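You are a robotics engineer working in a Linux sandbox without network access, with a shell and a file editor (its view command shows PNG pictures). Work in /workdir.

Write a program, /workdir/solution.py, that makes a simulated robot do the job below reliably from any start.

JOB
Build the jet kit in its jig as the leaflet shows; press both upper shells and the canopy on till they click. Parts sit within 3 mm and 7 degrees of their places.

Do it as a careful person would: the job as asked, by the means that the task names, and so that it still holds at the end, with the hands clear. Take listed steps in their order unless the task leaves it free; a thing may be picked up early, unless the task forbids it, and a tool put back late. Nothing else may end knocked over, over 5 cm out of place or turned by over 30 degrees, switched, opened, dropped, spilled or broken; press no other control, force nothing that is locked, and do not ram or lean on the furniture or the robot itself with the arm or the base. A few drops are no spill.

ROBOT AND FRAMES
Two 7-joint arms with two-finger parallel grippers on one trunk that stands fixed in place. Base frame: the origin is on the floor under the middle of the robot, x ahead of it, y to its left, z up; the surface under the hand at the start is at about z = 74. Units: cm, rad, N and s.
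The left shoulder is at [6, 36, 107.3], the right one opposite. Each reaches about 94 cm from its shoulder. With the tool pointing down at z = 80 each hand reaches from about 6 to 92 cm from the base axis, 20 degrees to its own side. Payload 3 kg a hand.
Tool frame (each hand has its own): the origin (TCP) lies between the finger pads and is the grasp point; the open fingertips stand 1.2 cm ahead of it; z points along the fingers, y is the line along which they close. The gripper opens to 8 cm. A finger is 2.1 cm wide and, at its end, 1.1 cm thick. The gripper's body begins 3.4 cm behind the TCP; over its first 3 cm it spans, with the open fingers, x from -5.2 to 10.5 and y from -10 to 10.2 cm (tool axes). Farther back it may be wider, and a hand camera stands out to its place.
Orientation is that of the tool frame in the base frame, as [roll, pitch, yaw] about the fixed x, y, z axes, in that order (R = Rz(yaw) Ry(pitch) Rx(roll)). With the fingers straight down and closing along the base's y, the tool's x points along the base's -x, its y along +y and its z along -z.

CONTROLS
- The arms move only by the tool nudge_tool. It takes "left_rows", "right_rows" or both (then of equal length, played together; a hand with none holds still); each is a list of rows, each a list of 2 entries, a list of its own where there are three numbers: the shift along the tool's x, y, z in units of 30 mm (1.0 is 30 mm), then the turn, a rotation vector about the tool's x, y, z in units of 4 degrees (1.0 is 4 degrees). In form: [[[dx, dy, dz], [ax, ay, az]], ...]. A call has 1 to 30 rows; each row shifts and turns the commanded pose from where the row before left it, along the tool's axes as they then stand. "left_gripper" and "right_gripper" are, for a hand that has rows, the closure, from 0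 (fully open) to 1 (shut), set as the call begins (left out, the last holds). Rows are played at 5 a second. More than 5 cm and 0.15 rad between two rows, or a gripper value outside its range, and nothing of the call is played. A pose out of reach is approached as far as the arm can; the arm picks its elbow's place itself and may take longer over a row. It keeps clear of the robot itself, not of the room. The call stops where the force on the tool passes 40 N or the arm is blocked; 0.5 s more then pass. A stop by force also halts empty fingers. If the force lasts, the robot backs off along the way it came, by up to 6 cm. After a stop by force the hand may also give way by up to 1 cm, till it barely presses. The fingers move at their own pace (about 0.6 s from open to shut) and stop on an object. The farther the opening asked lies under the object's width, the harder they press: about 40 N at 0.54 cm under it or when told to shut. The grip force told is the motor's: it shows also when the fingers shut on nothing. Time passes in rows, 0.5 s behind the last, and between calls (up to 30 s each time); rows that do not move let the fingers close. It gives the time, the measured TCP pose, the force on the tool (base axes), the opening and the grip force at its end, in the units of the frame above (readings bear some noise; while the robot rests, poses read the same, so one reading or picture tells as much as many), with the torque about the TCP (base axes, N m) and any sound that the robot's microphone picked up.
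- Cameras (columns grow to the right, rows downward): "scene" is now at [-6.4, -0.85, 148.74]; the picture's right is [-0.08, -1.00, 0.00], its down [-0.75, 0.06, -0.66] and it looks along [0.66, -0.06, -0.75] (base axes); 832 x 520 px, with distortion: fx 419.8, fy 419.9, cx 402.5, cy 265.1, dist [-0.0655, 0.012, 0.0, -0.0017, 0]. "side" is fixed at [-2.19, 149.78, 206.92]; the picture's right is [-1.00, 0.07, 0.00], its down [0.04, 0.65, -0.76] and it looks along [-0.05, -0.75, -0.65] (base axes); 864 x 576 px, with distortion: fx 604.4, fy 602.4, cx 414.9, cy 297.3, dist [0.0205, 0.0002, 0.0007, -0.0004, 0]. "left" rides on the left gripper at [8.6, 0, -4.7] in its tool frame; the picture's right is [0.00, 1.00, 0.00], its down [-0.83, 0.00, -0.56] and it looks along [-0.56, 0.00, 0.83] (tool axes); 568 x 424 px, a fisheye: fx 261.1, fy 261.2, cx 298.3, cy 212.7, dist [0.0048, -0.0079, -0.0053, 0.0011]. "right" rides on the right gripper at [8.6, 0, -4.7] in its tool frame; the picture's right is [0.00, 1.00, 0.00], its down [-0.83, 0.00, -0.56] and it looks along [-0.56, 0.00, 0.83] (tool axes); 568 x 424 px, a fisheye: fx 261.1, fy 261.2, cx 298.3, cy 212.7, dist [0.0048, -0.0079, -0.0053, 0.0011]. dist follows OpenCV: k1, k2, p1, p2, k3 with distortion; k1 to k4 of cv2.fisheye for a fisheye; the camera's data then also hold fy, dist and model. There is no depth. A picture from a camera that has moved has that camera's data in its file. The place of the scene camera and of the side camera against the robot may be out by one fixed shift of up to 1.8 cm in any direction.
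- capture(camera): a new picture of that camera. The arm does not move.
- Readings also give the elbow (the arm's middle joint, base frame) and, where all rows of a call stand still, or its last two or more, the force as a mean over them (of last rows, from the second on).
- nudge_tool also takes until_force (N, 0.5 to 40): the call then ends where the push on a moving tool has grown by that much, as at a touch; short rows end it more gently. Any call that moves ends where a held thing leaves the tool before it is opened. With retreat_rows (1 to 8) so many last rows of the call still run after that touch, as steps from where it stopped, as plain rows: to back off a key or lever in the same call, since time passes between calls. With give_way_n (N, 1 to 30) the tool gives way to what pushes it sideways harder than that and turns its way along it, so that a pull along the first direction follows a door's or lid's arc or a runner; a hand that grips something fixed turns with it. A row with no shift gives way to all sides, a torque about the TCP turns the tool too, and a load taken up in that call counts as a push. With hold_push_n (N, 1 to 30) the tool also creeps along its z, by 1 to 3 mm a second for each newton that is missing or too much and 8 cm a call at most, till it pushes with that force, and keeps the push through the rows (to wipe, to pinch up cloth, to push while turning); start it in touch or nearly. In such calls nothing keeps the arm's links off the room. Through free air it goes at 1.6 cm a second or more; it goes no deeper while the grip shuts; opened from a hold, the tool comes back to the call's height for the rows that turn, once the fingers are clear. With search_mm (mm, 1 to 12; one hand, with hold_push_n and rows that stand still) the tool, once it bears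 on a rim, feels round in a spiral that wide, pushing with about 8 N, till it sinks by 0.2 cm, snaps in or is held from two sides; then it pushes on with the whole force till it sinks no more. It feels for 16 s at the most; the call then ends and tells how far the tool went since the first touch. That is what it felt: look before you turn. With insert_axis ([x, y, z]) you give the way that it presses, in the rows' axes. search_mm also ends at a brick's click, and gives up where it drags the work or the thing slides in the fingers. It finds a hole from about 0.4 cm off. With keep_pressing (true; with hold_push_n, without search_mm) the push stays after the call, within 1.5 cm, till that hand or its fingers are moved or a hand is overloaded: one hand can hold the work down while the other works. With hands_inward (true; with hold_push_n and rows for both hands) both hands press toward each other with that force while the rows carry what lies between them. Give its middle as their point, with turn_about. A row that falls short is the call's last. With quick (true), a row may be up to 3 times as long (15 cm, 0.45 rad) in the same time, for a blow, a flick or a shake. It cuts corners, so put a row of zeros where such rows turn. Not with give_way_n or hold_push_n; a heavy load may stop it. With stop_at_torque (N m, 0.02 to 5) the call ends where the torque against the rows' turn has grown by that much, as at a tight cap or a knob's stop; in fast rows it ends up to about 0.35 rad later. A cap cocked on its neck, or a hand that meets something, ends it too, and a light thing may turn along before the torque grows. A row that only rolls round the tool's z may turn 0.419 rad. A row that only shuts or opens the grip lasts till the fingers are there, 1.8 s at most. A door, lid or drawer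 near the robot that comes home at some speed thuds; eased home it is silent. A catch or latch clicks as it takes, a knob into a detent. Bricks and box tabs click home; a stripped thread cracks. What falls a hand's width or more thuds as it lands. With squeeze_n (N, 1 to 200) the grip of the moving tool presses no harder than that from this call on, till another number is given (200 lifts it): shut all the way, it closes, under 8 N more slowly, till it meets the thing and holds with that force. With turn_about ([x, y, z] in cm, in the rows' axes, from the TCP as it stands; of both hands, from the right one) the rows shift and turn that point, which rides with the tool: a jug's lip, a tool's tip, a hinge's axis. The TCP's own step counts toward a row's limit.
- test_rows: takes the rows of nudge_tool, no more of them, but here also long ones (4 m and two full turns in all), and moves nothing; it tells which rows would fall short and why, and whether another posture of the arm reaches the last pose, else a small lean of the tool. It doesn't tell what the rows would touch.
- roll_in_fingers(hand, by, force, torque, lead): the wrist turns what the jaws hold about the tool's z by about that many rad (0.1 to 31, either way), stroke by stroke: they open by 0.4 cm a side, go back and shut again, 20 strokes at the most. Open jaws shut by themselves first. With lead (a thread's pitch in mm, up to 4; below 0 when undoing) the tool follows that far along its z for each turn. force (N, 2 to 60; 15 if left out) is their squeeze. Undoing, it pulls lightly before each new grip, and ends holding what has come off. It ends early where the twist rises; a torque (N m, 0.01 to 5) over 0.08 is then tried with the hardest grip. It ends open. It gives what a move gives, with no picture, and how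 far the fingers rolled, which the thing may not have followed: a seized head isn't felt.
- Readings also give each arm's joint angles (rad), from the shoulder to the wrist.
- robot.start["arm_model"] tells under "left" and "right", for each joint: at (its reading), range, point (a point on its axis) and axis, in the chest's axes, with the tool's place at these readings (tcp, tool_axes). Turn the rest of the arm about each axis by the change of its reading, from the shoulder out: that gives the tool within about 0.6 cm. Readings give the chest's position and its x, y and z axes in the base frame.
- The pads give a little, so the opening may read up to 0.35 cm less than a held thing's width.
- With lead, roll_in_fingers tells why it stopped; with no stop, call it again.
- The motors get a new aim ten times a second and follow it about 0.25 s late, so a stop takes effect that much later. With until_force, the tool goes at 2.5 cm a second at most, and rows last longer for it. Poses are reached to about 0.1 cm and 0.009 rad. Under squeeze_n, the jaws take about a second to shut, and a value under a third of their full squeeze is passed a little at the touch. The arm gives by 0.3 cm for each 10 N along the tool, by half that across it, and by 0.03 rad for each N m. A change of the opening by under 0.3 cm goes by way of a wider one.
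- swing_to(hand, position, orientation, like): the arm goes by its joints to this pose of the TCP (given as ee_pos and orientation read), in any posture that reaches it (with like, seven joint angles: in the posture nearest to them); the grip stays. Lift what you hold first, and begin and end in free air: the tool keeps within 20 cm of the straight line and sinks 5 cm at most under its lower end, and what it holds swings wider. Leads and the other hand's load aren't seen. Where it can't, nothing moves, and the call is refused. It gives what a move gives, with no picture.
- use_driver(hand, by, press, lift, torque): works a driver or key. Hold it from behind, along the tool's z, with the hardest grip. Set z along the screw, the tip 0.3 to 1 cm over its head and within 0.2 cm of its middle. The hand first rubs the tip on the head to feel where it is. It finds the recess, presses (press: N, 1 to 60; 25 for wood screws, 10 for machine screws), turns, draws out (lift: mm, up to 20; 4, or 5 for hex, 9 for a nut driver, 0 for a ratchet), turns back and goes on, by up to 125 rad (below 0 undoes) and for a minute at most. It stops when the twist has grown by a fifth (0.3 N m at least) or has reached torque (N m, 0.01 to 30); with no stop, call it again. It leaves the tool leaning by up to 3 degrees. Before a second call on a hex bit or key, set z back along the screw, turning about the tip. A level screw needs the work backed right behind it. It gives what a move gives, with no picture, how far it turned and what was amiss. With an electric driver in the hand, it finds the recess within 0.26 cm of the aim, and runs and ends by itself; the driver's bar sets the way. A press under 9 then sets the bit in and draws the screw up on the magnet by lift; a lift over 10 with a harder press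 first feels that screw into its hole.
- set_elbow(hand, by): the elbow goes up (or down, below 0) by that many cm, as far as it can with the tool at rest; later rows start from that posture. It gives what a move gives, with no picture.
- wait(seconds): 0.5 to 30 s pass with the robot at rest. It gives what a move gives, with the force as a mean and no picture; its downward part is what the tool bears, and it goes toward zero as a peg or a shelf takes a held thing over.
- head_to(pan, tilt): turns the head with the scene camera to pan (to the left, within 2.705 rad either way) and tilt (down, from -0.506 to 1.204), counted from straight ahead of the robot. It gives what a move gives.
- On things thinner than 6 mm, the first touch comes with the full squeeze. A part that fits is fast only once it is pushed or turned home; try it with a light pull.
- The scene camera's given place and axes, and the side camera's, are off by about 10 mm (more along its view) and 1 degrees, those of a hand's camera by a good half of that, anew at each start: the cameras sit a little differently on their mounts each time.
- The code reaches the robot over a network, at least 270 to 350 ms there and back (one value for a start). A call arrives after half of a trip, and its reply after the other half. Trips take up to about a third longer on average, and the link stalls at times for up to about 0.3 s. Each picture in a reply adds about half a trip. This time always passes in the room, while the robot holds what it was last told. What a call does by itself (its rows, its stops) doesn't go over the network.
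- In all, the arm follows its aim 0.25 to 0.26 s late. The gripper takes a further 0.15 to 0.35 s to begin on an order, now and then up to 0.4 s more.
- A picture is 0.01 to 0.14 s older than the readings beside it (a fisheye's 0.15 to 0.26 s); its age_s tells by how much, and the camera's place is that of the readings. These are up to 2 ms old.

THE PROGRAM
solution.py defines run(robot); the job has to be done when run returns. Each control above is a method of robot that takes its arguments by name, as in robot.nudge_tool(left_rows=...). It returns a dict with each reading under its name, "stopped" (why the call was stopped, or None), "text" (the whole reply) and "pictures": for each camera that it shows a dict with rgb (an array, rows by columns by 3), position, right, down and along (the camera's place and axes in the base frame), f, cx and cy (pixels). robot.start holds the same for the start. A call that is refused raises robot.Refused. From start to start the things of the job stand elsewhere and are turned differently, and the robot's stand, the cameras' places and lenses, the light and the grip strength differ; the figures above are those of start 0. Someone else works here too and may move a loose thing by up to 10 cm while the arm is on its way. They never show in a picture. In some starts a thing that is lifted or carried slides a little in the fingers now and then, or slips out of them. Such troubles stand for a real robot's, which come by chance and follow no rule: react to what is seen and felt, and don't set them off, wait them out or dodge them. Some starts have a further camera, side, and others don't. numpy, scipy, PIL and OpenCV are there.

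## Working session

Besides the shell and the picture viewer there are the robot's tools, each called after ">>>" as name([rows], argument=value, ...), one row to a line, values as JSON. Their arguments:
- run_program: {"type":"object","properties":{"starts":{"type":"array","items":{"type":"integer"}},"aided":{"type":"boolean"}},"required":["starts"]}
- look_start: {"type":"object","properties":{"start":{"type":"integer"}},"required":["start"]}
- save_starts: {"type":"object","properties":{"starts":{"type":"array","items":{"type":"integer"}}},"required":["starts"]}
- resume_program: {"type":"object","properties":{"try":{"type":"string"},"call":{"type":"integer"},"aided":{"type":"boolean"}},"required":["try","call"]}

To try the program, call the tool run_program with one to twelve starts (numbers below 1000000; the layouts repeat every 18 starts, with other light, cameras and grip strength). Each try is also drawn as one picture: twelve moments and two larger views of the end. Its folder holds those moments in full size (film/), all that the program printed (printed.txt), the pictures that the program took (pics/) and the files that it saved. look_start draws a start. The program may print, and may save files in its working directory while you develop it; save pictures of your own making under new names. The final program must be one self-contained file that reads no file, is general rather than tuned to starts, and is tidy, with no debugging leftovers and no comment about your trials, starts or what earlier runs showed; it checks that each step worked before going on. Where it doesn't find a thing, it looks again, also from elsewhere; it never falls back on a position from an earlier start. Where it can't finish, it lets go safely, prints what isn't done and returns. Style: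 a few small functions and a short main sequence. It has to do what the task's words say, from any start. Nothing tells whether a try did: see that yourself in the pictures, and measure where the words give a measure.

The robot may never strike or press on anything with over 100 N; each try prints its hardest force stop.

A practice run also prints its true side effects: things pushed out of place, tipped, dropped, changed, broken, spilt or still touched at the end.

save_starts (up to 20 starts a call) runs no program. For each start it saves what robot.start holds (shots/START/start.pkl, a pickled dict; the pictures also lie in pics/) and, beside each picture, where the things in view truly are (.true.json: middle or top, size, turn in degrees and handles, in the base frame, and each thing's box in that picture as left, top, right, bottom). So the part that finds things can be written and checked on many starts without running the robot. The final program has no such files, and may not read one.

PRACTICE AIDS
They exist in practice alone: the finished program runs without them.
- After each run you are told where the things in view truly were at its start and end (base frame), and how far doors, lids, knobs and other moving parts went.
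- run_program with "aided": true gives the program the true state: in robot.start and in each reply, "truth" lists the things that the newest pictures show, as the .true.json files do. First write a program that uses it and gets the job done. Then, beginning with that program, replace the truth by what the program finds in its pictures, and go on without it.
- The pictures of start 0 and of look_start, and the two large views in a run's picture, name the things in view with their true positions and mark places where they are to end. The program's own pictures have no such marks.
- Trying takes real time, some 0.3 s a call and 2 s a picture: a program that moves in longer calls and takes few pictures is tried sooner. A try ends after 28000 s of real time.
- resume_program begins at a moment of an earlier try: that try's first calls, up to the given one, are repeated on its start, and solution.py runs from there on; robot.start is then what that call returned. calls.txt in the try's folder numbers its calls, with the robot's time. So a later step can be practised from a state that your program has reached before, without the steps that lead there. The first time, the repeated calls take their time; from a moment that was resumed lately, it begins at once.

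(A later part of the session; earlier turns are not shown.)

View /workdir/v/a.png

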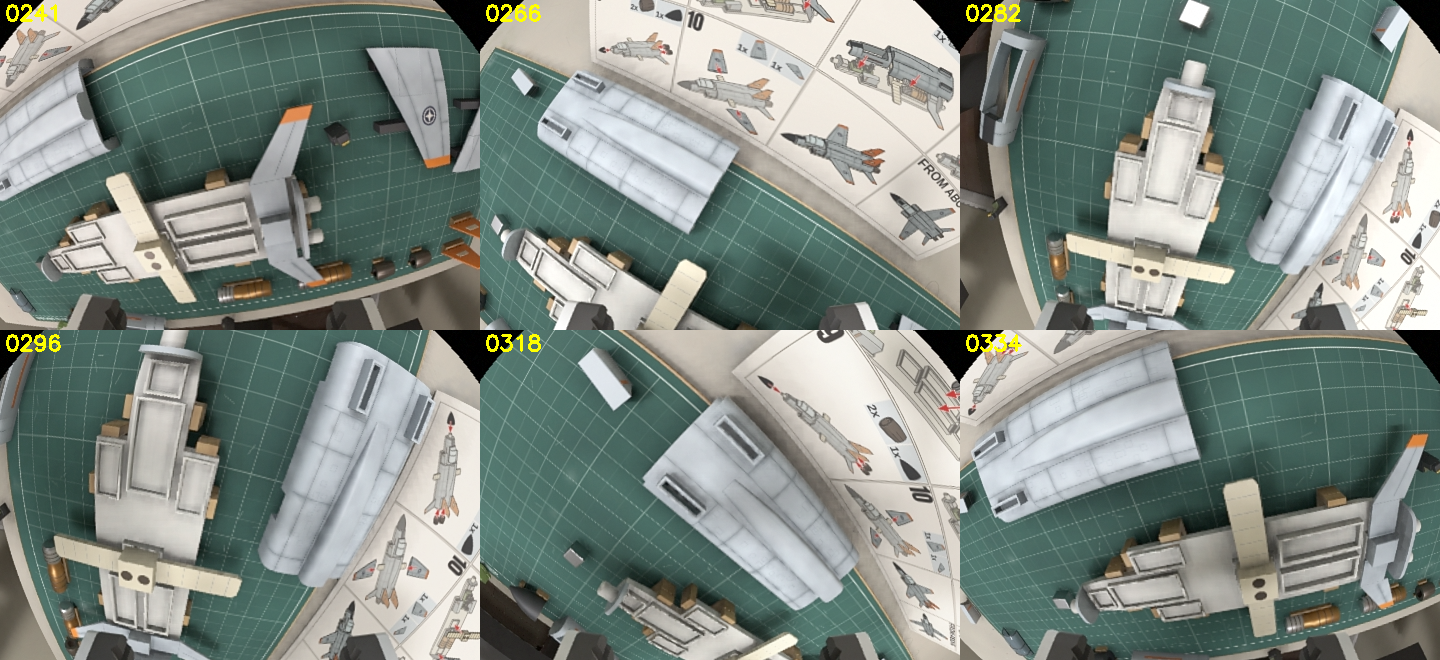

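```bash
cd /workdir && wc -l src/*.py && cat mk.sh && cat src/m_main.py
```

```text
    85 src/a_base.py
   291 src/b_shapes.py
   217 src/c_pic.py
   149 src/d_arm.py
    65 src/e_fit.py
   228 src/f_find.py
   141 src/g_kit.py
   217 src/h_bench.py
   310 src/i_look.py
   256 src/j_plan.py
   291 src/k_act.py
   243 src/m_main.py
  2493 total
#!/bin/bash
# mk.sh [stop_at] [resume.pkl]
cd /workdir; cat src/[a-z]_*.py dev/debug.py > solution.py; echo "STOP_AT, RESUME = ${1:-99}, '${2:-}'" >> solution.py; python3 -c "import ast;ast.parse(open('solution.py').read())"


# ---------------------------------------------------------------- making room

def move(bench, thing, plan):
    pick(bench, thing, plan)
    put_down(bench, plan.arm, plan.goal)


def shove(bench, thing):
    """Move a part that no grip can take with the shut fingers: push it from behind, or press on it and draw it along."""
    for way, tools, on_top in shoves(bench, thing):
        with suppress(NoRoom):
            arm, tool = bench.easiest([tool for tool in tools if all(norm((tool - old)[:3, 3]) > .8 for old in bench.shoved)], 0)
            bench.shoved.append(tool)
            note("shove", thing.kind, on_top, way, moved(inv(bench.mat), tool[:3, 3]))
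            bench.travel(arm, shifted(tool, 4 * UP), opening=0)
            arm.home_in(shifted(tool, 3 * UP))
            touched = arm.feel(-(3 + 1.2 * on_top) * UP, 3, .2)
            if on_top and touched:
                arm.lean(-UP, 3, np.linspace(-2, SHOVE, 22).clip(0)[:, None] * (way @ arm.tool[:3, :3]), until_force=15)
            elif not on_top and not touched:
                arm.feel(SHOVE * way, 5, .3)
            note("shoved", touched, (arm.tool - tool)[:3, 3], arm.force)
            thing.where = shifted(thing.where, way * max(0, (arm.tool - tool)[:3, 3] @ way - .6))
            bench.doubt = thing.centre
            return arm.follow(between(arm.aim, shifted(arm.aim, 4 * UP - way * (not on_top)), 4))
    raise Trouble(f"no hand can get at the {thing.kind}")


def make_way(bench, thing, step):
    """Do something for a part that no hand can take to a good place: draw the mat nearer, or shove the part."""
    if can_pull(bench) and max(bench.reach_to(thing.centre), bench.reach_to(bench.place(step)[:3, 3])) > 72:
        pull_mat(bench)
    else:
        shove(bench, thing)


def set_aside(bench, thing):
    """Lay a part in an open place; False if it could only be helped on a little."""
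    locate(bench, thing)
    step = next(step for step in LEAFLET if step.kind == thing.kind)
    if plan := interim_plan(bench, thing, thing.where, step):
        move(bench, thing, plan)
    else:
        make_way(bench, thing, step)
    return bool(plan)


def lying_under(bench, step):
    """The loose parts that lie under the place of a part that stands out from the hull."""
    outline = KDTree(moved(bench.place(step), SHAPES[step.kind].cloud)[:, :2])
    return [thing for thing in bench.loose() if thing.kind != step.kind and not bench.on_jet(thing.where, thing.shape)
            and outline.query(thing.cloud[:, :2])[0].min() < .4 and thing.cloud[:, 2].max() > bench.mat[2, 3] + DECK - .5]


def jet_is_far(bench):
    """Whether the far wing would be beyond the reach of an upright hand."""
    step = next(step for step in LEAFLET if step.kind == "starboard wing")
    spot = moved(bench.place(step) @ pose(-np.array(step.way) * (step.depth + 1)), PINCHES[step.kind][0].middle)
    return bench.reach_to(spot) > 84.5


def can_pull(bench):
    return not bench.pulled and not any(thing.step for thing in bench.parts if thing.kind == "spar")


def drag_mat(bench, arm, distance):
    """Slide the mat along its y axis with a hand that has a hold on it, and measure where it has got to."""
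    begun = arm.tool
    arm.feel(bench.mat[:3, 1] * distance, 30, .5)
    bench.shift_mat(shifted(bench.mat, (arm.tool - begun)[:3, 3] * (1, 1, 0)))
    note("dragged", difference(begun, arm.tool), arm.force)


def pull_mat(bench):
    """Draw the mat nearer by the hull's empty spar socket, once the parts in its way lie on it."""
    swept = np.array([MAT_CORNERS[0] - (.5, MAT_PULL), (MAT_CORNERS[1, 0] + .5, MAT_CORNERS[0, 1] + MAT_PULL)])
    for thing in bench.loose():
        if not bench.rides_on_mat(thing) and within(swept, moved(inv(bench.mat), thing.cloud)).any():
            locate(bench, thing)
            plan = interim_plan(bench, thing, thing.where, next(step for step in LEAFLET if step.kind == thing.kind))
            if not plan:
                raise Trouble(f"the {thing.kind} lies in the mat's way")
            move(bench, thing, plan)
    look_at_jet(bench, moved(bench.hull.where, SPAR_SOCKET), 13)
    arm = grasp_hull(bench, bench.hull.where, SPAR_SOCKET, SPAR_SOCKET_WIDTH)
    drag_mat(bench, arm, -MAT_PULL)
    release_hull(arm)
    look_at_jet(bench, moved(bench.hull.where, SPAR_SOCKET), 22)
    bench.pulled = norm((bench.mat - bench.table)[:3, 3]) > .7 * MAT_PULL


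def push_mat_back(bench):
    """Slide the mat toward where it lay, with two fingertips against its near edge; True if it is there already."""
    distance = -moved(inv(bench.table), bench.mat[:3, 3])[1]
    if distance < 1:
        return True
    beside = (5, MAT_CORNERS[0, 1] - 2.2, FINGERTIP + .35 - MAT_THICKNESS)
    arm, tool = bench.easiest([bench.mat @ pose(beside, turn(x=5) @ turn(z=yaw) @ FINGERS_DOWN) for yaw in (-90, 90)], FULL_OPENING)
    bench.travel(arm, shifted(tool, 6 * UP), opening=FULL_OPENING)
    if not arm.feel(-6 * UP, 4, .5) and arm.feel(2 * bench.mat[:3, 1], 3):
        drag_mat(bench, arm, distance)
    arm.glide(shifted(arm.aim, -1.5 * bench.mat[:3, 1]), 1)
    arm.glide(shifted(arm.aim, 7 * UP), 2)
    look_at_jet(bench, moved(bench.hull.where, SPAR_SOCKET), 24)
    return False


# ---------------------------------------------------------------- the job

def persist(bench, tries, action, *arguments):
    """Repeat an action till it reports success, and recover from each mishap; False if it never does."""
    for _ in range(tries):
        try:
            if action(bench, *arguments):
                return True
        except Lost:
            raise
        except (Trouble, ValueError, LookupError, bench.robot.Refused) as trouble:
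            print(f"Trying again, as {trouble}.")
            recover(bench)
    return False


def take_up(bench, thing, step):
    """Get a part into a hand that can fit it, and give that hand's plan; None if the part could only be helped on a little."""
    if plan := fitting_plan(bench, thing, thing.where, step):
        note("plan", plan)
        pick(bench, thing, plan)
        return plan
    relay = relay_plans(bench, thing, step) if thing.where[2, 2] < -.5 else None
    if not relay and (interim := interim_plan(bench, thing, thing.where, step)):
        note("via", thing.kind, interim)
        move(bench, thing, interim)
    elif relay := relay or relay_plans(bench, thing, step):
        note("relay", thing.kind, *relay)
        first, plan = relay
        pick(bench, thing, first)
        hand_over(bench, first.arm, plan)
    else:
        make_way(bench, thing, step)
    return plan


def next_part(bench, step):
    """Of the like parts for a step: one that lies on the jet, else one that lies the right way up; of those the nearest."""
    def rank(thing):
        if thing.where is None:
            return 3, 0
        tidy = thing.where[2, 2] > .9 or thing.kind in ROUND
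        return 0 if bench.on_jet(thing.where, thing.shape) else 1 if tidy else 2, norm(thing.centre - bench.place(step)[:3, 3])
    return min((thing for thing in bench.parts if thing.kind == step.kind and not thing.step), key=rank)


def prepare(bench, step):
    """Look round after a mishap, and see that the place of a step is free and in reach; True once it is."""
    if bench.doubt is not None:
        point, bench.doubt = bench.doubt, None
        review(bench, point)
        if norm((point - bench.place(step)[:3, 3])[:2]) < 8:
            look_at_place(bench, step)
    press_latches(bench)
    if step.kind == "tailplane" and can_pull(bench) and jet_is_far(bench):
        pull_mat(bench)
    return all(set_aside(bench, other) for other in lying_under(bench, step))


def bring_home(bench, thing, step):
    """One move toward fitting a part; True once it is seen to sit in its place."""
    if step.host == "spar" and not (thing.where is not None and bench.on_jet(thing.where, thing.shape)):
        sight_spar(bench, step)
    locate(bench, thing)
    if is_home(bench, step, thing.where):
        return True
    if not (step.kind == "nozzle" and is_home(bench, step, thing.where, out=step.depth - .7)):
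        plan = take_up(bench, thing, step)
        if not plan:
            return False
        insert(bench, plan, step)
    if step.kind == "nozzle":
        push_nozzle(bench, thing)
        return inspect(bench, thing, step, out=.12)
    return inspect(bench, thing, step)


def attempt(bench, step):
    if prepare(bench, step) and bring_home(bench, thing := next_part(bench, step), step):
        thing.step = step
    return bench.is_done(step)


def fit(bench, step):
    if not bench.is_done(step) and not persist(bench, 16, attempt, step):
        raise Trouble(f"the {step.kind} could not be fitted")
    for arm in bench.arms:
        arm.mishaps.clear()


def audit(bench, steps):
    """Look over the jet and count the parts of some steps that no longer sit right as loose; True if all do."""
    pictures = [picture for x in (-6, 13) for picture in look_at_jet(bench, moved(bench.hull.where, (x, 0, 4)), 16)]
    shaken = [thing for thing in bench.parts
              if thing.step in steps and not thing.step.clicks and not seen_home(bench, thing, thing.step, pictures, .12)]
    for thing in shaken:
        print(f"The {thing.kind} needs a closer look.")
        thing.step = None
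    return not shaken


def build(bench, steps):
    for _ in range(2):
        for step in steps:
            fit(bench, step)
        persist(bench, 3, press_latches)
        if audit(bench, steps):
            return
    for step in steps:
        fit(bench, step)


def tidy_up(bench):
    if not persist(bench, 5, push_mat_back):
        print("The mat is not quite back in its place.")
    if not persist(bench, 5, right_fins):
        print("A fin may lean a little in its socket.")
    for arm in bench.arms:
        bench.park(arm)


def run(robot):
    bench = Bench(robot)
    try:
        if not persist(bench, 3, survey):
            raise Trouble("the bench could not be made out")
        build(bench, INSIDE)
        build(bench, OUTSIDE)
        print("The jet is built.")
    except Trouble as trouble:
        missing = [thing.kind for thing in bench.parts if not thing.step]
        print(f"Stopped, as {trouble}. Not fitted: {', '.join(missing) or 'nothing'}.")
    with suppress(Trouble):
        tidy_up(bench)
```

```bash
cd /workdir && cat src/k_act.py
```

```text
# ---------------------------------------------------------------- handling parts

def widest_opening(bench, thing, tool, width, plays):
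    """The widest of some openings for which the fingers have room."""
    cloud = bench.obstacles(thing)
    rooms = [bench.room(tool, hand_boxes(width, width + play), cloud, .35) for play in plays]
    play = next((play for play, room in zip(plays, rooms) if room > max(rooms[-1] - .03, .02)), plays[-1])
    return min(width + play, FULL_OPENING)


def headway(bench, thing, tool, boxes):
    """How far back from a pose, along its axis, a hand can come straight down well clear of everything."""
    cloud = bench.obstacles(thing)
    return next((back for back in range(0, 10, 2) if all(
        bench.room(shifted(tool @ pose((0, 0, -back)), rise * UP), boxes, cloud, 1) > .6 for rise in range(9))), 10)


def grasp(bench, thing, plan):
    """Bring the open fingers round a thing and close them on it."""
    arm, width, tool = plan.arm, plan.grip.width, plan.start @ plan.grip.tool
    opening = widest_opening(bench, thing, tool, width, (2, 1.5, 1.1, LEAST_PLAY))
    depth = FINGERTIP - moved(inv(tool), thing.cloud[norm(thing.cloud - tool[:3, 3], axis=1) < 4])[:, 2].min() + .5
    further = headway(bench, thing, tool @ pose((0, 0, -depth - 1.5)), hand_boxes(opening, opening))
    bench.travel(arm, tool @ pose((0, 0, -depth - 1.5 - further)), opening=opening)
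    if further and arm.feel(further * tool[:3, 2], 5, .5):
        raise Trouble(f"the hand met something on its way to the {thing.kind}")
    close_on(bench, arm, thing, tool, width, depth)


def close_on(bench, arm, thing, tool, width, depth):
    """Feel the open fingers in to a pose from some way back, and close them; round a thin part they go right to the ground."""
    opening, tips = arm.gap, moved(tool, box_corners(finger_boxes(width, width)))
    arm.home_in(tool @ pose((0, 0, -depth)))
    if arm.feel(tool[:3, 2] * depth, 5, .3) and (tool - arm.tool)[:3, 3] @ tool[:3, 2] > .25:
        raise Trouble(f"the fingers met something on their way round the {thing.kind}")
    if not arm.stopped:
        arm.home_in(tool)
        if thing.kind in THIN and (tips[..., 2] - bench.ground(tips)).min() < .45:
            arm.feel(-.7 * UP, 2, .06)
    arm.set_fingers(0, squeeze_n=SQUEEZE)
    note("gap", thing.kind, round(arm.gap - width, 2), arm.force, difference(tool, arm.tool))
    if not max(width - (1 if thing.kind == "canopy" else .5), .12) < arm.gap < width + .3:
        arm.set_fingers(opening)
        raise Trouble(f"the fingers did not close on the {thing.kind}")


def take_load(arm, thing, plan, start):
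    """Note that a hand has closed on a part in some pose, which the pads have set straight between them."""
    error = difference(start @ plan.grip.tool, arm.tool) * (1, 0, 1, 0, 1, 0)
    arm.load, arm.held, arm.plan, arm.imprint = thing, inv(plan.grip.tool @ twist(error)), plan, None


def pick(bench, thing, plan):
    """Take a part up."""
    arm = plan.arm
    grasp(bench, thing, plan)
    take_load(arm, thing, plan, plan.start)
    seen = take_imprint(bench, arm)
    offset, aside = (plan.goal - plan.start)[:3, 3], way_out(bench, thing)
    strokes = [plan.stroke + offset] if norm(offset) < norm(plan.stroke) else [.5 * UP, aside] * bool(aside.any()) + [3 * UP]
    if any(arm.feel(stroke, 10, .5) for stroke in strokes) or not still_holds(arm):
        raise Trouble(f"the {thing.kind} did not come up")
    if not (seen or take_imprint(bench, arm, 0)):
        raise Trouble(f"the {thing.kind} does not sit in the fingers as it should")


def hand_over(bench, giver, plan):
    """Pass the part that one hand holds to the other, in the grip of that one's plan."""
    thing, taker, back = giver.load, plan.arm, pose((0, 0, -STANDOFF))
    bench.travel(giver, giver.plan.goal @ inv(giver.held))
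    track_held(giver, giver.picture())
    if not taker.swing(thing.where @ plan.grip.tool @ back):
        raise Trouble("the hands cannot meet")
    try:
        taker.glide(thing.where @ plan.grip.tool @ pose((0, 0, -7)), 2, opening=plan.grip.width + 2 * LEAST_PLAY)
        thing.where, support = refine(thing.shape, thing.where, [giver.picture(), taker.picture()], (.15, .15, .15, 3, 3, 3))
        note("meet", support, difference(giver.tool @ giver.held, thing.where))
        close_on(bench, taker, thing, thing.where @ plan.grip.tool, plan.grip.width, 5)
        take_load(taker, thing, plan, thing.where)
        giver.load, plan.start = None, plan.goal
    finally:
        empty = taker if giver.load else giver
        empty.set_fingers(empty.gap + 2 * LEAST_PLAY * bool(taker.load))
        empty.follow(between(empty.aim, empty.aim @ back, 12))
        empty.swing(empty.parking)
    if not (still_holds(taker) and take_imprint(bench, taker, 0)):
        raise Trouble(f"the {thing.kind} was not handed over well")


def still_holds(arm):
    return arm.gap > max(arm.plan.grip.width - 1.1, .4 * arm.plan.grip.width)


def release(bench, arm):
    """Open the fingers as far as there is room, and draw the hand clear; a fin first finds its feet between them."""
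    thing, width = arm.load, arm.gap
    thing.where, arm.load = arm.tool @ arm.held, None
    opening = widest_opening(bench, thing, arm.tool, width + .1, (1.4, .9, .6, .35))
    if thing.kind == "fin" and opening > width + .5:
        arm.play([STILL] * 6, width + .31)
    if opening < width + .5:
        arm.play([STILL] * 8, opening, give_way_n=1)
        arm.aim = arm.tool
    else:
        arm.set_fingers(opening)
    raised = shifted(arm.aim, 1.2 * UP)
    arm.follow(between(arm.aim, raised, 3) + between(raised, raised @ pose((0, 0, -3)), 3))


def put_down(bench, arm, goal):
    """Carry the held part to a pose, lower it till it touches, and let it go."""
    bench.travel(arm, shifted(goal, 1.8 * UP) @ inv(arm.held))
    arm.home_in(shifted(goal, .8 * UP) @ inv(arm.held))
    if not arm.feel(-1.6 * UP, 2, .12):
        raise Trouble(f"the {arm.load.kind} found nothing to stand on")
    release(bench, arm)


def rub(arm, centre, way, size, heading, force=4):
    """Press along a way and rub in a loop beside a point, so that a part that stands on a rim slips in."""
    axis, off = way @ arm.tool[:3, :3], moved(inv(arm.tool), centre)
    first = Rotation.from_rotvec(heading * axis).apply(unit(np.cross(axis, (.6, .8, 0) if abs(axis[2]) > .5 else (0, 0, 1))))
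    turns = np.linspace(0, np.pi, 11)[1:, None]
    arm.lean(way, force, off - axis * (off @ axis) + size * (np.sin(2 * turns) * first + np.sin(turns) * np.cross(axis, first)))


def ease_in(arm, step, place, size):
    """Feel the held part into its place; a shell or the canopy is pressed till it clicks. True once it is home."""
    way, goal, heard = place[:3, :3] @ step.way, place @ inv(arm.held), len(arm.sounds)
    stride, beyond = (.12, .5) if step.way[2] else (.06, .25)
    enough = .45 if step.kind == "nozzle" else min(.15, .45 * step.depth)

    def short():
        return (goal - arm.tool)[:3, 3] @ way

    def pushed_home():
        arm.feel(way * max(short() + beyond, stride), 3, stride)
        note("touch", step.kind, difference(place, arm.tool @ arm.held), arm.force)
        if step.clicks and short() < .33 and "snap" not in arm.sounds[heard:]:
            arm.feel(way * .9, 12, .1)
            note("press", step.kind, difference(place, arm.tool @ arm.held), arm.force)
        if not still_holds(arm):
            raise Trouble(f"the {step.kind} slipped out of the fingers")
        return "snap" in arm.sounds[heard:] and short() < .33 if step.clicks else short() < enough

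    def settled_home():
        arm.lean(way, 4, np.zeros((7, 3)), give_way_n=1)
        note("settle", difference(place, arm.tool @ arm.held), arm.force)
        return pushed_home()

    arm.home_in(shifted(goal, -way * (step.depth + .3)), arm.load.shape.radius)
    for count, heading in enumerate(np.radians((0, 180, 90, 270)) + 9 * size):
        if pushed_home() or settled_home():
            return True
        if step.way[2] or short() > step.depth - .8:
            rub(arm, goal[:3, 3], way, size + .03 * (count + 1), heading)
            enough = max(enough, min(.35, .4 * step.depth))
            note("rub", difference(place, arm.tool @ arm.held), arm.force)
    return pushed_home() or settled_home()


def insert(bench, plan, step):
    """Carry the held part to its place, put it in and let go."""
    arm = plan.arm
    bench.travel(arm, shifted(plan.goal, plan.stroke + .5 * UP) @ inv(arm.held))
    for size in (.1, .2):
        track_held(arm, arm.picture())
        if ease_in(arm, step, bench.place(step), size):
            return release(bench, arm)
        arm.glide(shifted(arm.aim, unit(plan.stroke) * norm(plan.stroke + (plan.goal - arm.tool @ arm.held)[:3, 3])), .4)
    raise Trouble(f"the {step.kind} does not go in")


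def push_nozzle(bench, nozzle):
    """Push a nozzle right onto its stub with the leading edge of the shut fingers."""
    axes = bench.hull.where[:3, :3]
    ahead, behind = -axes[:, 0], nozzle.where[:3, 3] + axes[:, 0] * (nozzle.shape.corners[:, 0].max() + .8)
    edge = pose((PAD_HALF_WIDTH, 0, FINGERTIP))
    arm, tool = bench.easiest([pose(behind, axes @ turn(y=lean) @ FINGERS_DOWN) @ inv(edge) for lean in (42, 48, 54)], 0)
    bench.travel(arm, tool, opening=0)
    arm.home_in(tool)
    arm.feel(2.2 * ahead, 3, .1)
    arm.lean(ahead, 3, np.zeros((6, 3)))
    note("pushed", difference(pose(tool[:3, 3], axes), pose(arm.tool[:3, 3], axes)), arm.force)
    arm.glide(shifted(arm.aim, -1.5 * ahead), .5)


def press(bench, thing, size):
    """Press a shell or the canopy down with shut fingers, rubbing in a loop of some size."""
    above = thing.where @ pose(PRESS_POINTS[thing.kind]) @ pose((0, 0, FINGERTIP + 1))
    arm, tool = bench.easiest([above @ pose(axes=turn(z=yaw) @ FINGERS_DOWN) for yaw in range(0, 360, 90)], 0)
    bench.travel(arm, tool, opening=0)
    arm.home_in(tool)
    arm.feel(-1.6 * UP, 10, .08)
    note("pressed", thing.kind, difference(tool, arm.tool), bench.sounds)
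    if size:
        rub(arm, tool[:3, 3], -UP, size, 0, 8)
    arm.glide(shifted(arm.aim, 3 * UP), 1)


def press_latches(bench):
    """Press the fitted shells and the canopy in turn till each pop that was heard is made good by a snap."""
    things = sorted((thing for thing in bench.parts if thing.step and thing.step.clicks), key=lambda thing: thing.kind == "canopy")
    for size, thing in itertools.product((0, .12, .25), things):
        if not bench.unlatched():
            return True
        press(bench, thing, size)
    if bench.unlatched():
        print("A shell or the canopy was not heard to click in again.")
        bench.sounds += ["snap"] * bench.unlatched()
    return True


def right_fins(bench):
    """Pinch each fin that leans in its socket, so that it stands upright; True if none leans."""
    fins = [thing for thing in bench.parts if thing.kind == "fin" and thing.step]
    if not fins:
        return True
    pictures = look_at_jet(bench, np.mean([fin.centre for fin in fins], 0), 12)
    measure_fitted(bench, bench.host(fins[0].step), pictures, .08)
    leaning = [fin for fin in fins if lean_of(bench, fin, pictures) > 2.2]
    for fin in leaning:
        place = bench.place(fin.step)
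        if plan := fitting_plan(bench, fin, place, fin.step):
            grasp(bench, fin, plan)
            take_load(plan.arm, fin, plan, place)
            release(bench, plan.arm)
    return not leaning


def grasp_hull(bench, where, point, width):
    """Grip the hull from above at one of its points; gives the arm."""
    arm, tool = bench.easiest([where @ pose(point, turn(z=yaw) @ FINGERS_DOWN) for yaw in (0, 180)], width + LEAST_PLAY)
    grasp(bench, bench.hull, Plan(arm, Grip(inv(where) @ tool, width, 0), where, where, UP))
    return arm


def release_hull(arm):
    arm.set_fingers(arm.gap + 1.5)
    arm.glide(shifted(arm.aim, 3.5 * UP), 1)


def reseat_hull(bench, where):
    """Take a hull that has ridden up on the jig by its nose and set it back in."""
    print("The hull has ridden up on the jig.")
    bench.carry_jet(where)
    arm = grasp_hull(bench, where, HULL_NOSE, HULL_NOSE_WIDTH)
    seated = bench.mat @ inv(where) @ arm.tool
    for target in (shifted(seated, UP * (arm.tool - seated)[2, 3]), seated):
        arm.glide(target, .15, until_force=6)
    release_hull(arm)
    bench.carry_jet(bench.mat)


def put_back(bench, arm):
    """Lay the held part down where it came from or, if that was on the jet, in an open place."""
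    thing, start = arm.load, arm.plan.start
    places = open_places(bench, thing, arm.plan.goal, rests(thing.kind)[0]) if bench.on_jet(start, thing.shape) else [start]
    boxes, cloud = hand_boxes(arm.gap, arm.gap + .4), bench.obstacles(thing)
    tools = [place @ inv(arm.held) for place in places]
    put_down(bench, arm, next((place for place, tool, strain in zip(places, tools, arm.postures(tools)[1])
                               if strain < np.inf and bench.room(tool, boxes, cloud, .3) > .05), start))


def recover(bench):
    """After a mishap: put back what a hand still holds, note where a lost part fell, and take the hands away."""
    for arm in bench.arms:
        arm.play([STILL] * 2)
        low = arm.tool[2, 3] < bench.mat[2, 3] + 12
        if low or arm.load:
            bench.doubt = arm.tool[:3, 3] * (1, 1, 0) + bench.mat[2, 3] * UP
            arm.mishaps.append(arm.tool)
        if arm.load and still_holds(arm):
            try:
                put_back(bench, arm)
            except Trouble as trouble:
                print(f"Letting go here: {trouble}.")
                arm.feel(-12 * UP, 3, .3)
        if arm.load:
            thing, arm.load = arm.load, None
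            thing.where = arm.tool @ arm.held
            if norm((thing.where - arm.plan.start)[:2, 3]) < 1.5:
                thing.where = arm.plan.start
            elif not bench.on_jet(thing.where, thing.shape):
                thing.where = shifted(thing.where, UP * (bench.ground(thing.centre) - thing.cloud[:, 2].min()))
        if low:
            arm.set_fingers(min(arm.gap + .8, FULL_OPENING))
            arm.glide(arm.aim @ pose((0, 0, -4)), 1)
        bench.park(arm)
```

```bash
cd /workdir && cat src/j_plan.py
```

```text
# ---------------------------------------------------------------- choosing grips and places

SHOVE = 5
STANDOFF = 18


@dataclass
class Plan:
    """An arm and a grip that take a part from a start to a goal, and the shift from there to where its last stroke begins."""
    arm: Arm
    grip: Grip
    start: np.ndarray
    goal: np.ndarray
    stroke: np.ndarray
    cost: float = 0

    def stations(self):
        taken, left = self.start @ self.grip.tool, self.goal @ self.grip.tool
        return [taken, left, shifted(left, self.stroke), shifted(taken, 5 * UP), shifted(left, self.stroke + 3 * UP)]


def families(kind, start, goal, plumb):
    """The grips, in lists of like ones, with which the tool points down at a goal and at a start, there nearly plumb if need be."""
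    for same, pinch, lean in itertools.product(symmetries(kind), PINCHES[kind], range(0, 360, 6)):
        downward = -np.array([(start @ same)[2, :3], goal[2, :3]]) @ pinch.axes(lean)[:, 2]
        if downward.min() > .45 and (downward[0] > .98 or not plumb):
            for family in grips(kind, pinch, lean):
                yield start @ same, family, 4 * (1 - downward).sum()


def reachable_plans(bench, thing, start, goal, stroke):
    """The ways to take a thing from one pose to another in one grip that the arms can reach, the easiest first."""
    middle = moved(start, PINCHES[thing.kind][0].middle)
    choices, plans = list(families(thing.kind, start, goal, thing.kind in THIN and middle[2] < bench.ground(middle) + 1)), []
    for arm in bench.arms if choices else ():
        stations = [Plan(arm, family[0], begin, goal, stroke).stations() for begin, family, _ in choices]
        strains = arm.postures(np.reshape(stations, (-1, 4, 4)))[1].reshape(len(choices), -1).max(1)
        plans += [Plan(arm, grip, begin, goal, stroke, strain + leaning + grip.cost)
                  for strain, (begin, family, leaning) in zip(strains, choices) if strain < np.inf for grip in family]
    return sorted(plans, key=lambda plan: plan.cost)


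def clouds_round(bench, thing, *poses):
    """The obstacles round a thing in each pose; the nozzles stand so close that a finger on one may graze the other."""
    cloud = bench.obstacles(thing, *(other for other in bench.parts if other.step and other.kind == thing.kind == "nozzle"))
    offsets = [cloud - moved(where, PINCHES[thing.kind][0].middle) for where in poses]
    return [cloud[(norm(offset, axis=1) < 20) & (offset[:, 2] > -2.5 - norm(offset, axis=1) / 3)] for offset in offsets]


def is_workable(bench, plan, clouds, most=np.inf):
    """Add a cost for the lack of room round the hand at both ends of a plan; True if it fits and stays under a cost."""
    (taken, left, begun, *_), width = plan.stations(), plan.grip.width
    for tool, cloud, play, least in ((left, clouds[1], 0, .08), (taken, clouds[0], LEAST_PLAY, .12), (begun, clouds[1], 0, .1),
                                     (left, clouds[1], LEAST_PLAY, 0)):
        room = bench.room(tool, hand_boxes(width, width + play), cloud, .6)
        plan.cost += .2 / (room + .05) - .2 / .65
        if room < least or plan.cost >= most:
            return False
    return np.isfinite(plan.arm.postures(plan.stations())[1]).all()


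def best_plan(bench, thing, start, goal, stroke=UP):
    """The easiest way to take a thing from one pose to another in one grip, or None."""
    clouds, best, least = clouds_round(bench, thing, start, goal), None, np.inf
    for plan in reachable_plans(bench, thing, start, goal, stroke):
        if plan.cost < least and is_workable(bench, plan, clouds, least):
            best, least = plan, plan.cost
    return best


def last_stroke(bench, step):
    return -bench.place(step)[:3, :3] @ step.way * (step.depth + 1)


def fitting_plan(bench, thing, start, step):
    return best_plan(bench, thing, start, bench.place(step), last_stroke(bench, step))


def varied_plans(bench, thing, start, goal, stroke=UP):
    """Workable plans whose grips differ clearly."""
    clouds, found = clouds_round(bench, thing, start, goal), {}
    for plan in reachable_plans(bench, thing, start, goal, stroke):
        key = (plan.arm, *(plan.grip.tool[:3] * (1, 1, 3, 1)).round().ravel())
        if key not in found and is_workable(bench, plan, clouds):
            found[key] = plan
    return list(found.values())


@cache
def clear_of(grip, other):
    """Whether a hand in one grip keeps clear of a hand in another grip of the same part."""
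    own, others = (np.concatenate([finger_boxes(g.width, g.width + 2 * LEAST_PLAY), PALM + [[-.6], [.6]]]) for g in (grip, other))
    points = own[:, :1] + np.diff(own, axis=1) * lattice(*[np.linspace(0, 1, 5)] * 3).reshape(-1, 3)
    return distance_to(others, moved(inv(other.tool) @ grip.tool, points.reshape(-1, 3)), .4) > .3


def meeting_place(bench, thing, giver, taker):
    """A pose of a part in the air in which the arms of two plans both hold it with ease, or None."""
    spot, cloud = (min(bench.mat[0, 3], 58), 0, bench.mat[2, 3] + 17), bench.obstacles(thing)
    frames = np.array([pose(spot, turn(y=180 - lean, z=heading) @ turn(z=spin)) for lean in (45, 70, 90)
                       for heading in range(0, 360, 30) for spin in range(0, 360, 30)]) @ inv(giver.grip.tool)
    costs = np.zeros(len(frames))
    for plan in (giver, taker):
        tools = frames @ plan.grip.tool
        inward = -tools[:, 1, 2] * np.sign(plan.arm.shoulder[1])
        costs += np.where((inward > .3) & (tools[:, 2, 2] < .15), tools[:, 2, 2] - inward, np.inf)
        for back in (0, STANDOFF):
            costs[costs < np.inf] += plan.arm.postures(tools[costs < np.inf] @ pose((0, 0, -back)))[1]
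    return next((frames[i] for i in costs.argsort() if costs[i] < np.inf and all(
        bench.room(frames[i] @ plan.grip.tool, hand_boxes(0, FULL_OPENING), cloud, 3) > 2 for plan in (giver, taker))), None)


def relay_plans(bench, thing, step):
    """Plans for one hand to take a part up and for the other to take it over in the air and fit it, or None."""
    start, goal = thing.where, bench.place(step)
    givers = varied_plans(bench, thing, start, shifted(start, 8 * UP))
    takers = varied_plans(bench, thing, shifted(goal, 12 * UP), goal, last_stroke(bench, step)) if givers else []
    pairs = [(giver, taker) for giver in givers for taker in takers
             if giver.arm is not taker.arm and giver.grip.tool[:3, 2] @ taker.grip.tool[:3, 2] < .2]
    for giver, taker in sorted(pairs, key=lambda pair: pair[0].cost + pair[1].cost)[:6000]:
        if clear_of(giver.grip, taker.grip) and clear_of(taker.grip, giver.grip):
            meeting = meeting_place(bench, thing, giver, taker)
            if meeting is not None:
                giver.goal = meeting
                return giver, taker
    return None


def room_map(bench, thing):
    """A function that tells how far points (in the mat's frame) are from other things and from the jet to be."""
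    def cells(points):
        return tuple(np.moveaxis(np.clip((points[..., :2] + (80, 40)) / CELL, 0, np.subtract(free.shape, 1)).astype(int), -1, 0))
    taken = np.vstack([moved(bench.table, SURROUNDINGS), *(other.cloud for other in bench.known(thing)),
                       *(moved(bench.place(step), SHAPES[step.kind].cloud) for step in LEAFLET if "wing" not in step.kind)])
    free = np.ones((int(160 / CELL), int(80 / CELL)), np.uint8)
    free[cells(moved(inv(bench.mat), taken))] = 0
    room = cv2.distanceTransform(free, cv2.DIST_L2, 3) * CELL
    return lambda points: room[cells(points)]


def open_places(bench, thing, start, rest):
    """Clear places on the mat, or on the table to its left, where a part can lie in a rest; the handiest first."""
    room_at, now, found = room_map(bench, thing), inv(bench.mat) @ start, []
    spots = lattice(np.arange(-53, 46), np.arange(-15, 16), [0]).reshape(-1, 3)
    spots[:, 2] = bench.ground(moved(bench.mat, spots)) - bench.mat[2, 3]
    spots = spots[spots[:, 2] > -2]
    rest = shifted(rest, -moved(rest, thing.shape.centre) * (1, 1, 0))
    corners, shadow = moved(rest, thing.shape.corners), moved(rest, thing.shape.cloud) * (1, 1, 0)
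    shadow = shadow[np.unique((shadow / .6).round(), axis=0, return_index=True)[1]]
    heading = Rotation.from_matrix(now[:3, :3] @ rest[:3, :3].T).as_quat()
    bother = (norm(spots - moved(inv(bench.mat), (55, 0, 75)), axis=1) / 20 - spots[:, 2] / 2
              + norm(spots - moved(now, thing.shape.centre), axis=1) / 25)
    for yaw in range(-180, 180, 30):
        axes = turn(z=yaw + np.degrees(2 * np.arctan2(heading[2], heading[3])))
        on_mat = within(MAT_CORNERS, spots[:, None] + corners[corners[:, 2] < .2] @ axes.T, .6).all(1)
        beside = spots[:, 0] + (corners @ axes[0]).max() < MAT_CORNERS[0, 0] - 1.5
        least = room_at(spots[:, None] + shadow @ axes.T).min(1) * (on_mat | beside)
        costs = np.where(least > 1.1, 2 / np.clip(least, .1, 4) + abs(yaw) / 150 + bother, np.inf)
        for _ in range(4):
            best = costs.argmin()
            found.append((costs[best], bench.mat @ pose(spots[best], axes) @ rest))
            costs[norm(spots - spots[best], axis=1) < 8] = np.inf
    return [where for cost, where in sorted(found, key=lambda entry: entry[0]) if cost < np.inf]


def interim_plan(bench, thing, start, step, moves=3):
    """The first of a few moves that leave a part in an open place so that it can be fitted from there, or None."""
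    if not best_plan(bench, thing, start, start) or not fitting_plan(bench, thing, bench.place(step), step):
        return None
    upright, *others = rests(thing.kind)
    tries = [(upright, tilt) for tilt in ((0, 8, 16) if start[2, 2] < .7 else (0,)) if start[2, 2] > -.5]
    if start[2, 2] < .7 and moves > 1:
        tries += [(rest, 12) for rest in others if rest[2, 2] > start[2, 2] + .5]
        tries += [(max(others, key=lambda rest: rest[2, :3] @ start[2, :3]), 0)] * (moves == 3)
    for rest, tilt in tries:
        found, enough, sequels = [], 4 if rest is upright and moves == 3 else 1, 0
        for goal in open_places(bench, thing, start, rest)[:24]:
            plan = len(found) < enough and sequels < 8 and best_plan(bench, thing, start, tipped_back(thing, start, goal, tilt))
            sequel = plan and (fitting_plan(bench, thing, goal, step) if rest is upright else
                               interim_plan(bench, thing, goal, step, moves - 1))
            sequels += bool(plan) and rest is not upright
            if sequel:
                plan.cost += sequel.cost + norm(goal[:3, 3] - start[:3, 3]) / 20
                found.append(plan)
        if found:
            return min(found, key=lambda plan: plan.cost)
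    return None


def tipped_back(thing, start, goal, angle):
    """A resting pose tipped a little toward the way that the thing lies now, so that the hand has less far to turn."""
    axis = unit(np.cross(goal[:3, :3] @ start[2, :3], UP))
    tipped = pose(goal[:3, 3], Rotation.from_rotvec(np.radians(angle) * axis).as_matrix() @ goal[:3, :3])
    return shifted(tipped, UP * (moved(goal, thing.shape.corners)[:, 2].min() - moved(tipped, thing.shape.corners)[:, 2].min()))


def way_out(bench, thing):
    """The shift that takes a part from under whatever hangs over it, if anything does."""
    others, points = KDTree(bench.obstacles(thing)), thing.cloud
    for far, heading in itertools.product((0, 2, 4, 6), range(0, 360, 30)):
        aside = far * turn(z=heading)[:, 0]
        path = np.vstack([np.linspace(aside / 5, aside, 5) + .5 * UP, aside + np.arange(1, 7, .5)[:, None] * UP])
        if all(others.query(points + shift, distance_upper_bound=.1)[0].min() > .1 for shift in path[0 if far else 6:]):
            return aside
    return np.zeros(3)


def way_to_go(bench, thing, cloud):
    """A function that tells, for a level shift of a part, how far it still has to slide round things to open ground."""
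    shifts, points = lattice(np.arange(-20, 21), np.arange(-20, 21), [0])[:, :, 0], spread_out(thing.cloud, 150)
    low = cloud[(cloud[:, 2] > bench.ground(thing.centre) + .1) & (cloud[:, 2] < points[:, 2].max() + 1.5)]
    clearance = KDTree(low[:, :2]).query((shifts[:, :, None] + points)[..., :2], distance_upper_bound=2)[0]
    headroom = KDTree(cloud[cloud[:, 2] > bench.mat[2, 3] + 4, :2]).query((shifts + thing.centre)[..., :2])[0]
    off_mat = ~within(MAT_CORNERS, moved(inv(bench.mat), shifts + thing.centre), 2)
    too_far = np.clip(bench.reach_to(shifts + thing.centre) - 77, 0, None)
    costs = np.float32(3 * np.clip(11 - headroom, 0, None) + 20 * np.clip(1.8 - clearance.min(2), 0, None) + 12 * off_mat + 6 * too_far)
    for _ in range(30):
        costs = np.minimum(costs, cv2.erode(costs, np.ones((3, 3))) + np.float32(1 + 40 * (clearance < .25).mean(2)))
    return lambda shift: costs[tuple((shift[:2] + 20).round().astype(int))]


def open_ways(bench, thing):
    """Level ways in which a part can slide; first those that meet least and lead to a grip, or at least to open ground."""
    cloud, found = bench.obstacles(thing), []
    others, to_go = KDTree(cloud), way_to_go(bench, thing, cloud)
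    for way in (turn(z=heading)[:, 0] for heading in range(0, 360, 20)):
        if within(TABLE_CORNERS, moved(inv(bench.table), thing.centre + SHOVE * way), 6):
            path = np.arange(.5, SHOVE + .1, .5)[:, None, None] * way + .35 * UP
            met = others.query(thing.cloud + path, distance_upper_bound=.2)[0] < .2
            end = shifted(thing.where, SHOVE * way)
            found.append((met.sum() / 10 + to_go(SHOVE * way) + 25 * (not best_plan(bench, thing, end, end)), way))
    return [way for _, way in sorted(found, key=lambda entry: entry[0])[:9]]


def shoves(bench, thing):
    """Ways to get a part onto open ground, or to tip one up that lies on its side, and tool poses behind it or on its top."""
    cloud, points, ways = bench.obstacles(thing), thing.cloud, open_ways(bench, thing)
    low, high = points[:, 2].min() + .2, max(points[:, 2].min() + .2, points[:, 2].max() - .8)
    on_side, offsets = abs(thing.where[2, 2]) < .5 and high > low + 1.5, points - thing.centre
    tops = points[np.unique(offsets[:, :2] // .7, axis=0, return_index=True)[1]]
    tops[:, 2] = [points[norm((points - top)[:, :2], axis=1) < 1.55, 2].max() + .1 for top in tops]
    tops = spread_out(tops[norm((tops - thing.centre)[:, :2], axis=1).argsort()[:80]], 40 * (not on_side))

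    def tools(spot, heading, way):
        poses = [pose(spot + FINGERTIP * UP, turn(z=heading + yaw) @ FINGERS_DOWN) for yaw in range(0, 360, 90)]
        return [tool for tool in poses
                if all(bench.room(shifted(tool, far * way), hand_boxes(0, 0), cloud, .3) > .1 for far in (0, SHOVE / 2, SHOVE))]

    for way in sorted(ways, key=lambda way: on_side * way @ thing.where[:3, 2]):
        behind = thing.centre + way * ((offsets[np.abs(offsets @ np.cross(UP, way)) < 1.9] @ way).min() - PAD_HALF_WIDTH - .7)
        for level in (high,) if on_side else (low, high):
            yield way, tools(np.r_[behind[:2], level], np.degrees(np.arctan2(way[1], way[0])), way), False
        for top in tops:
            yield way, tools(top, 0, way), True
```

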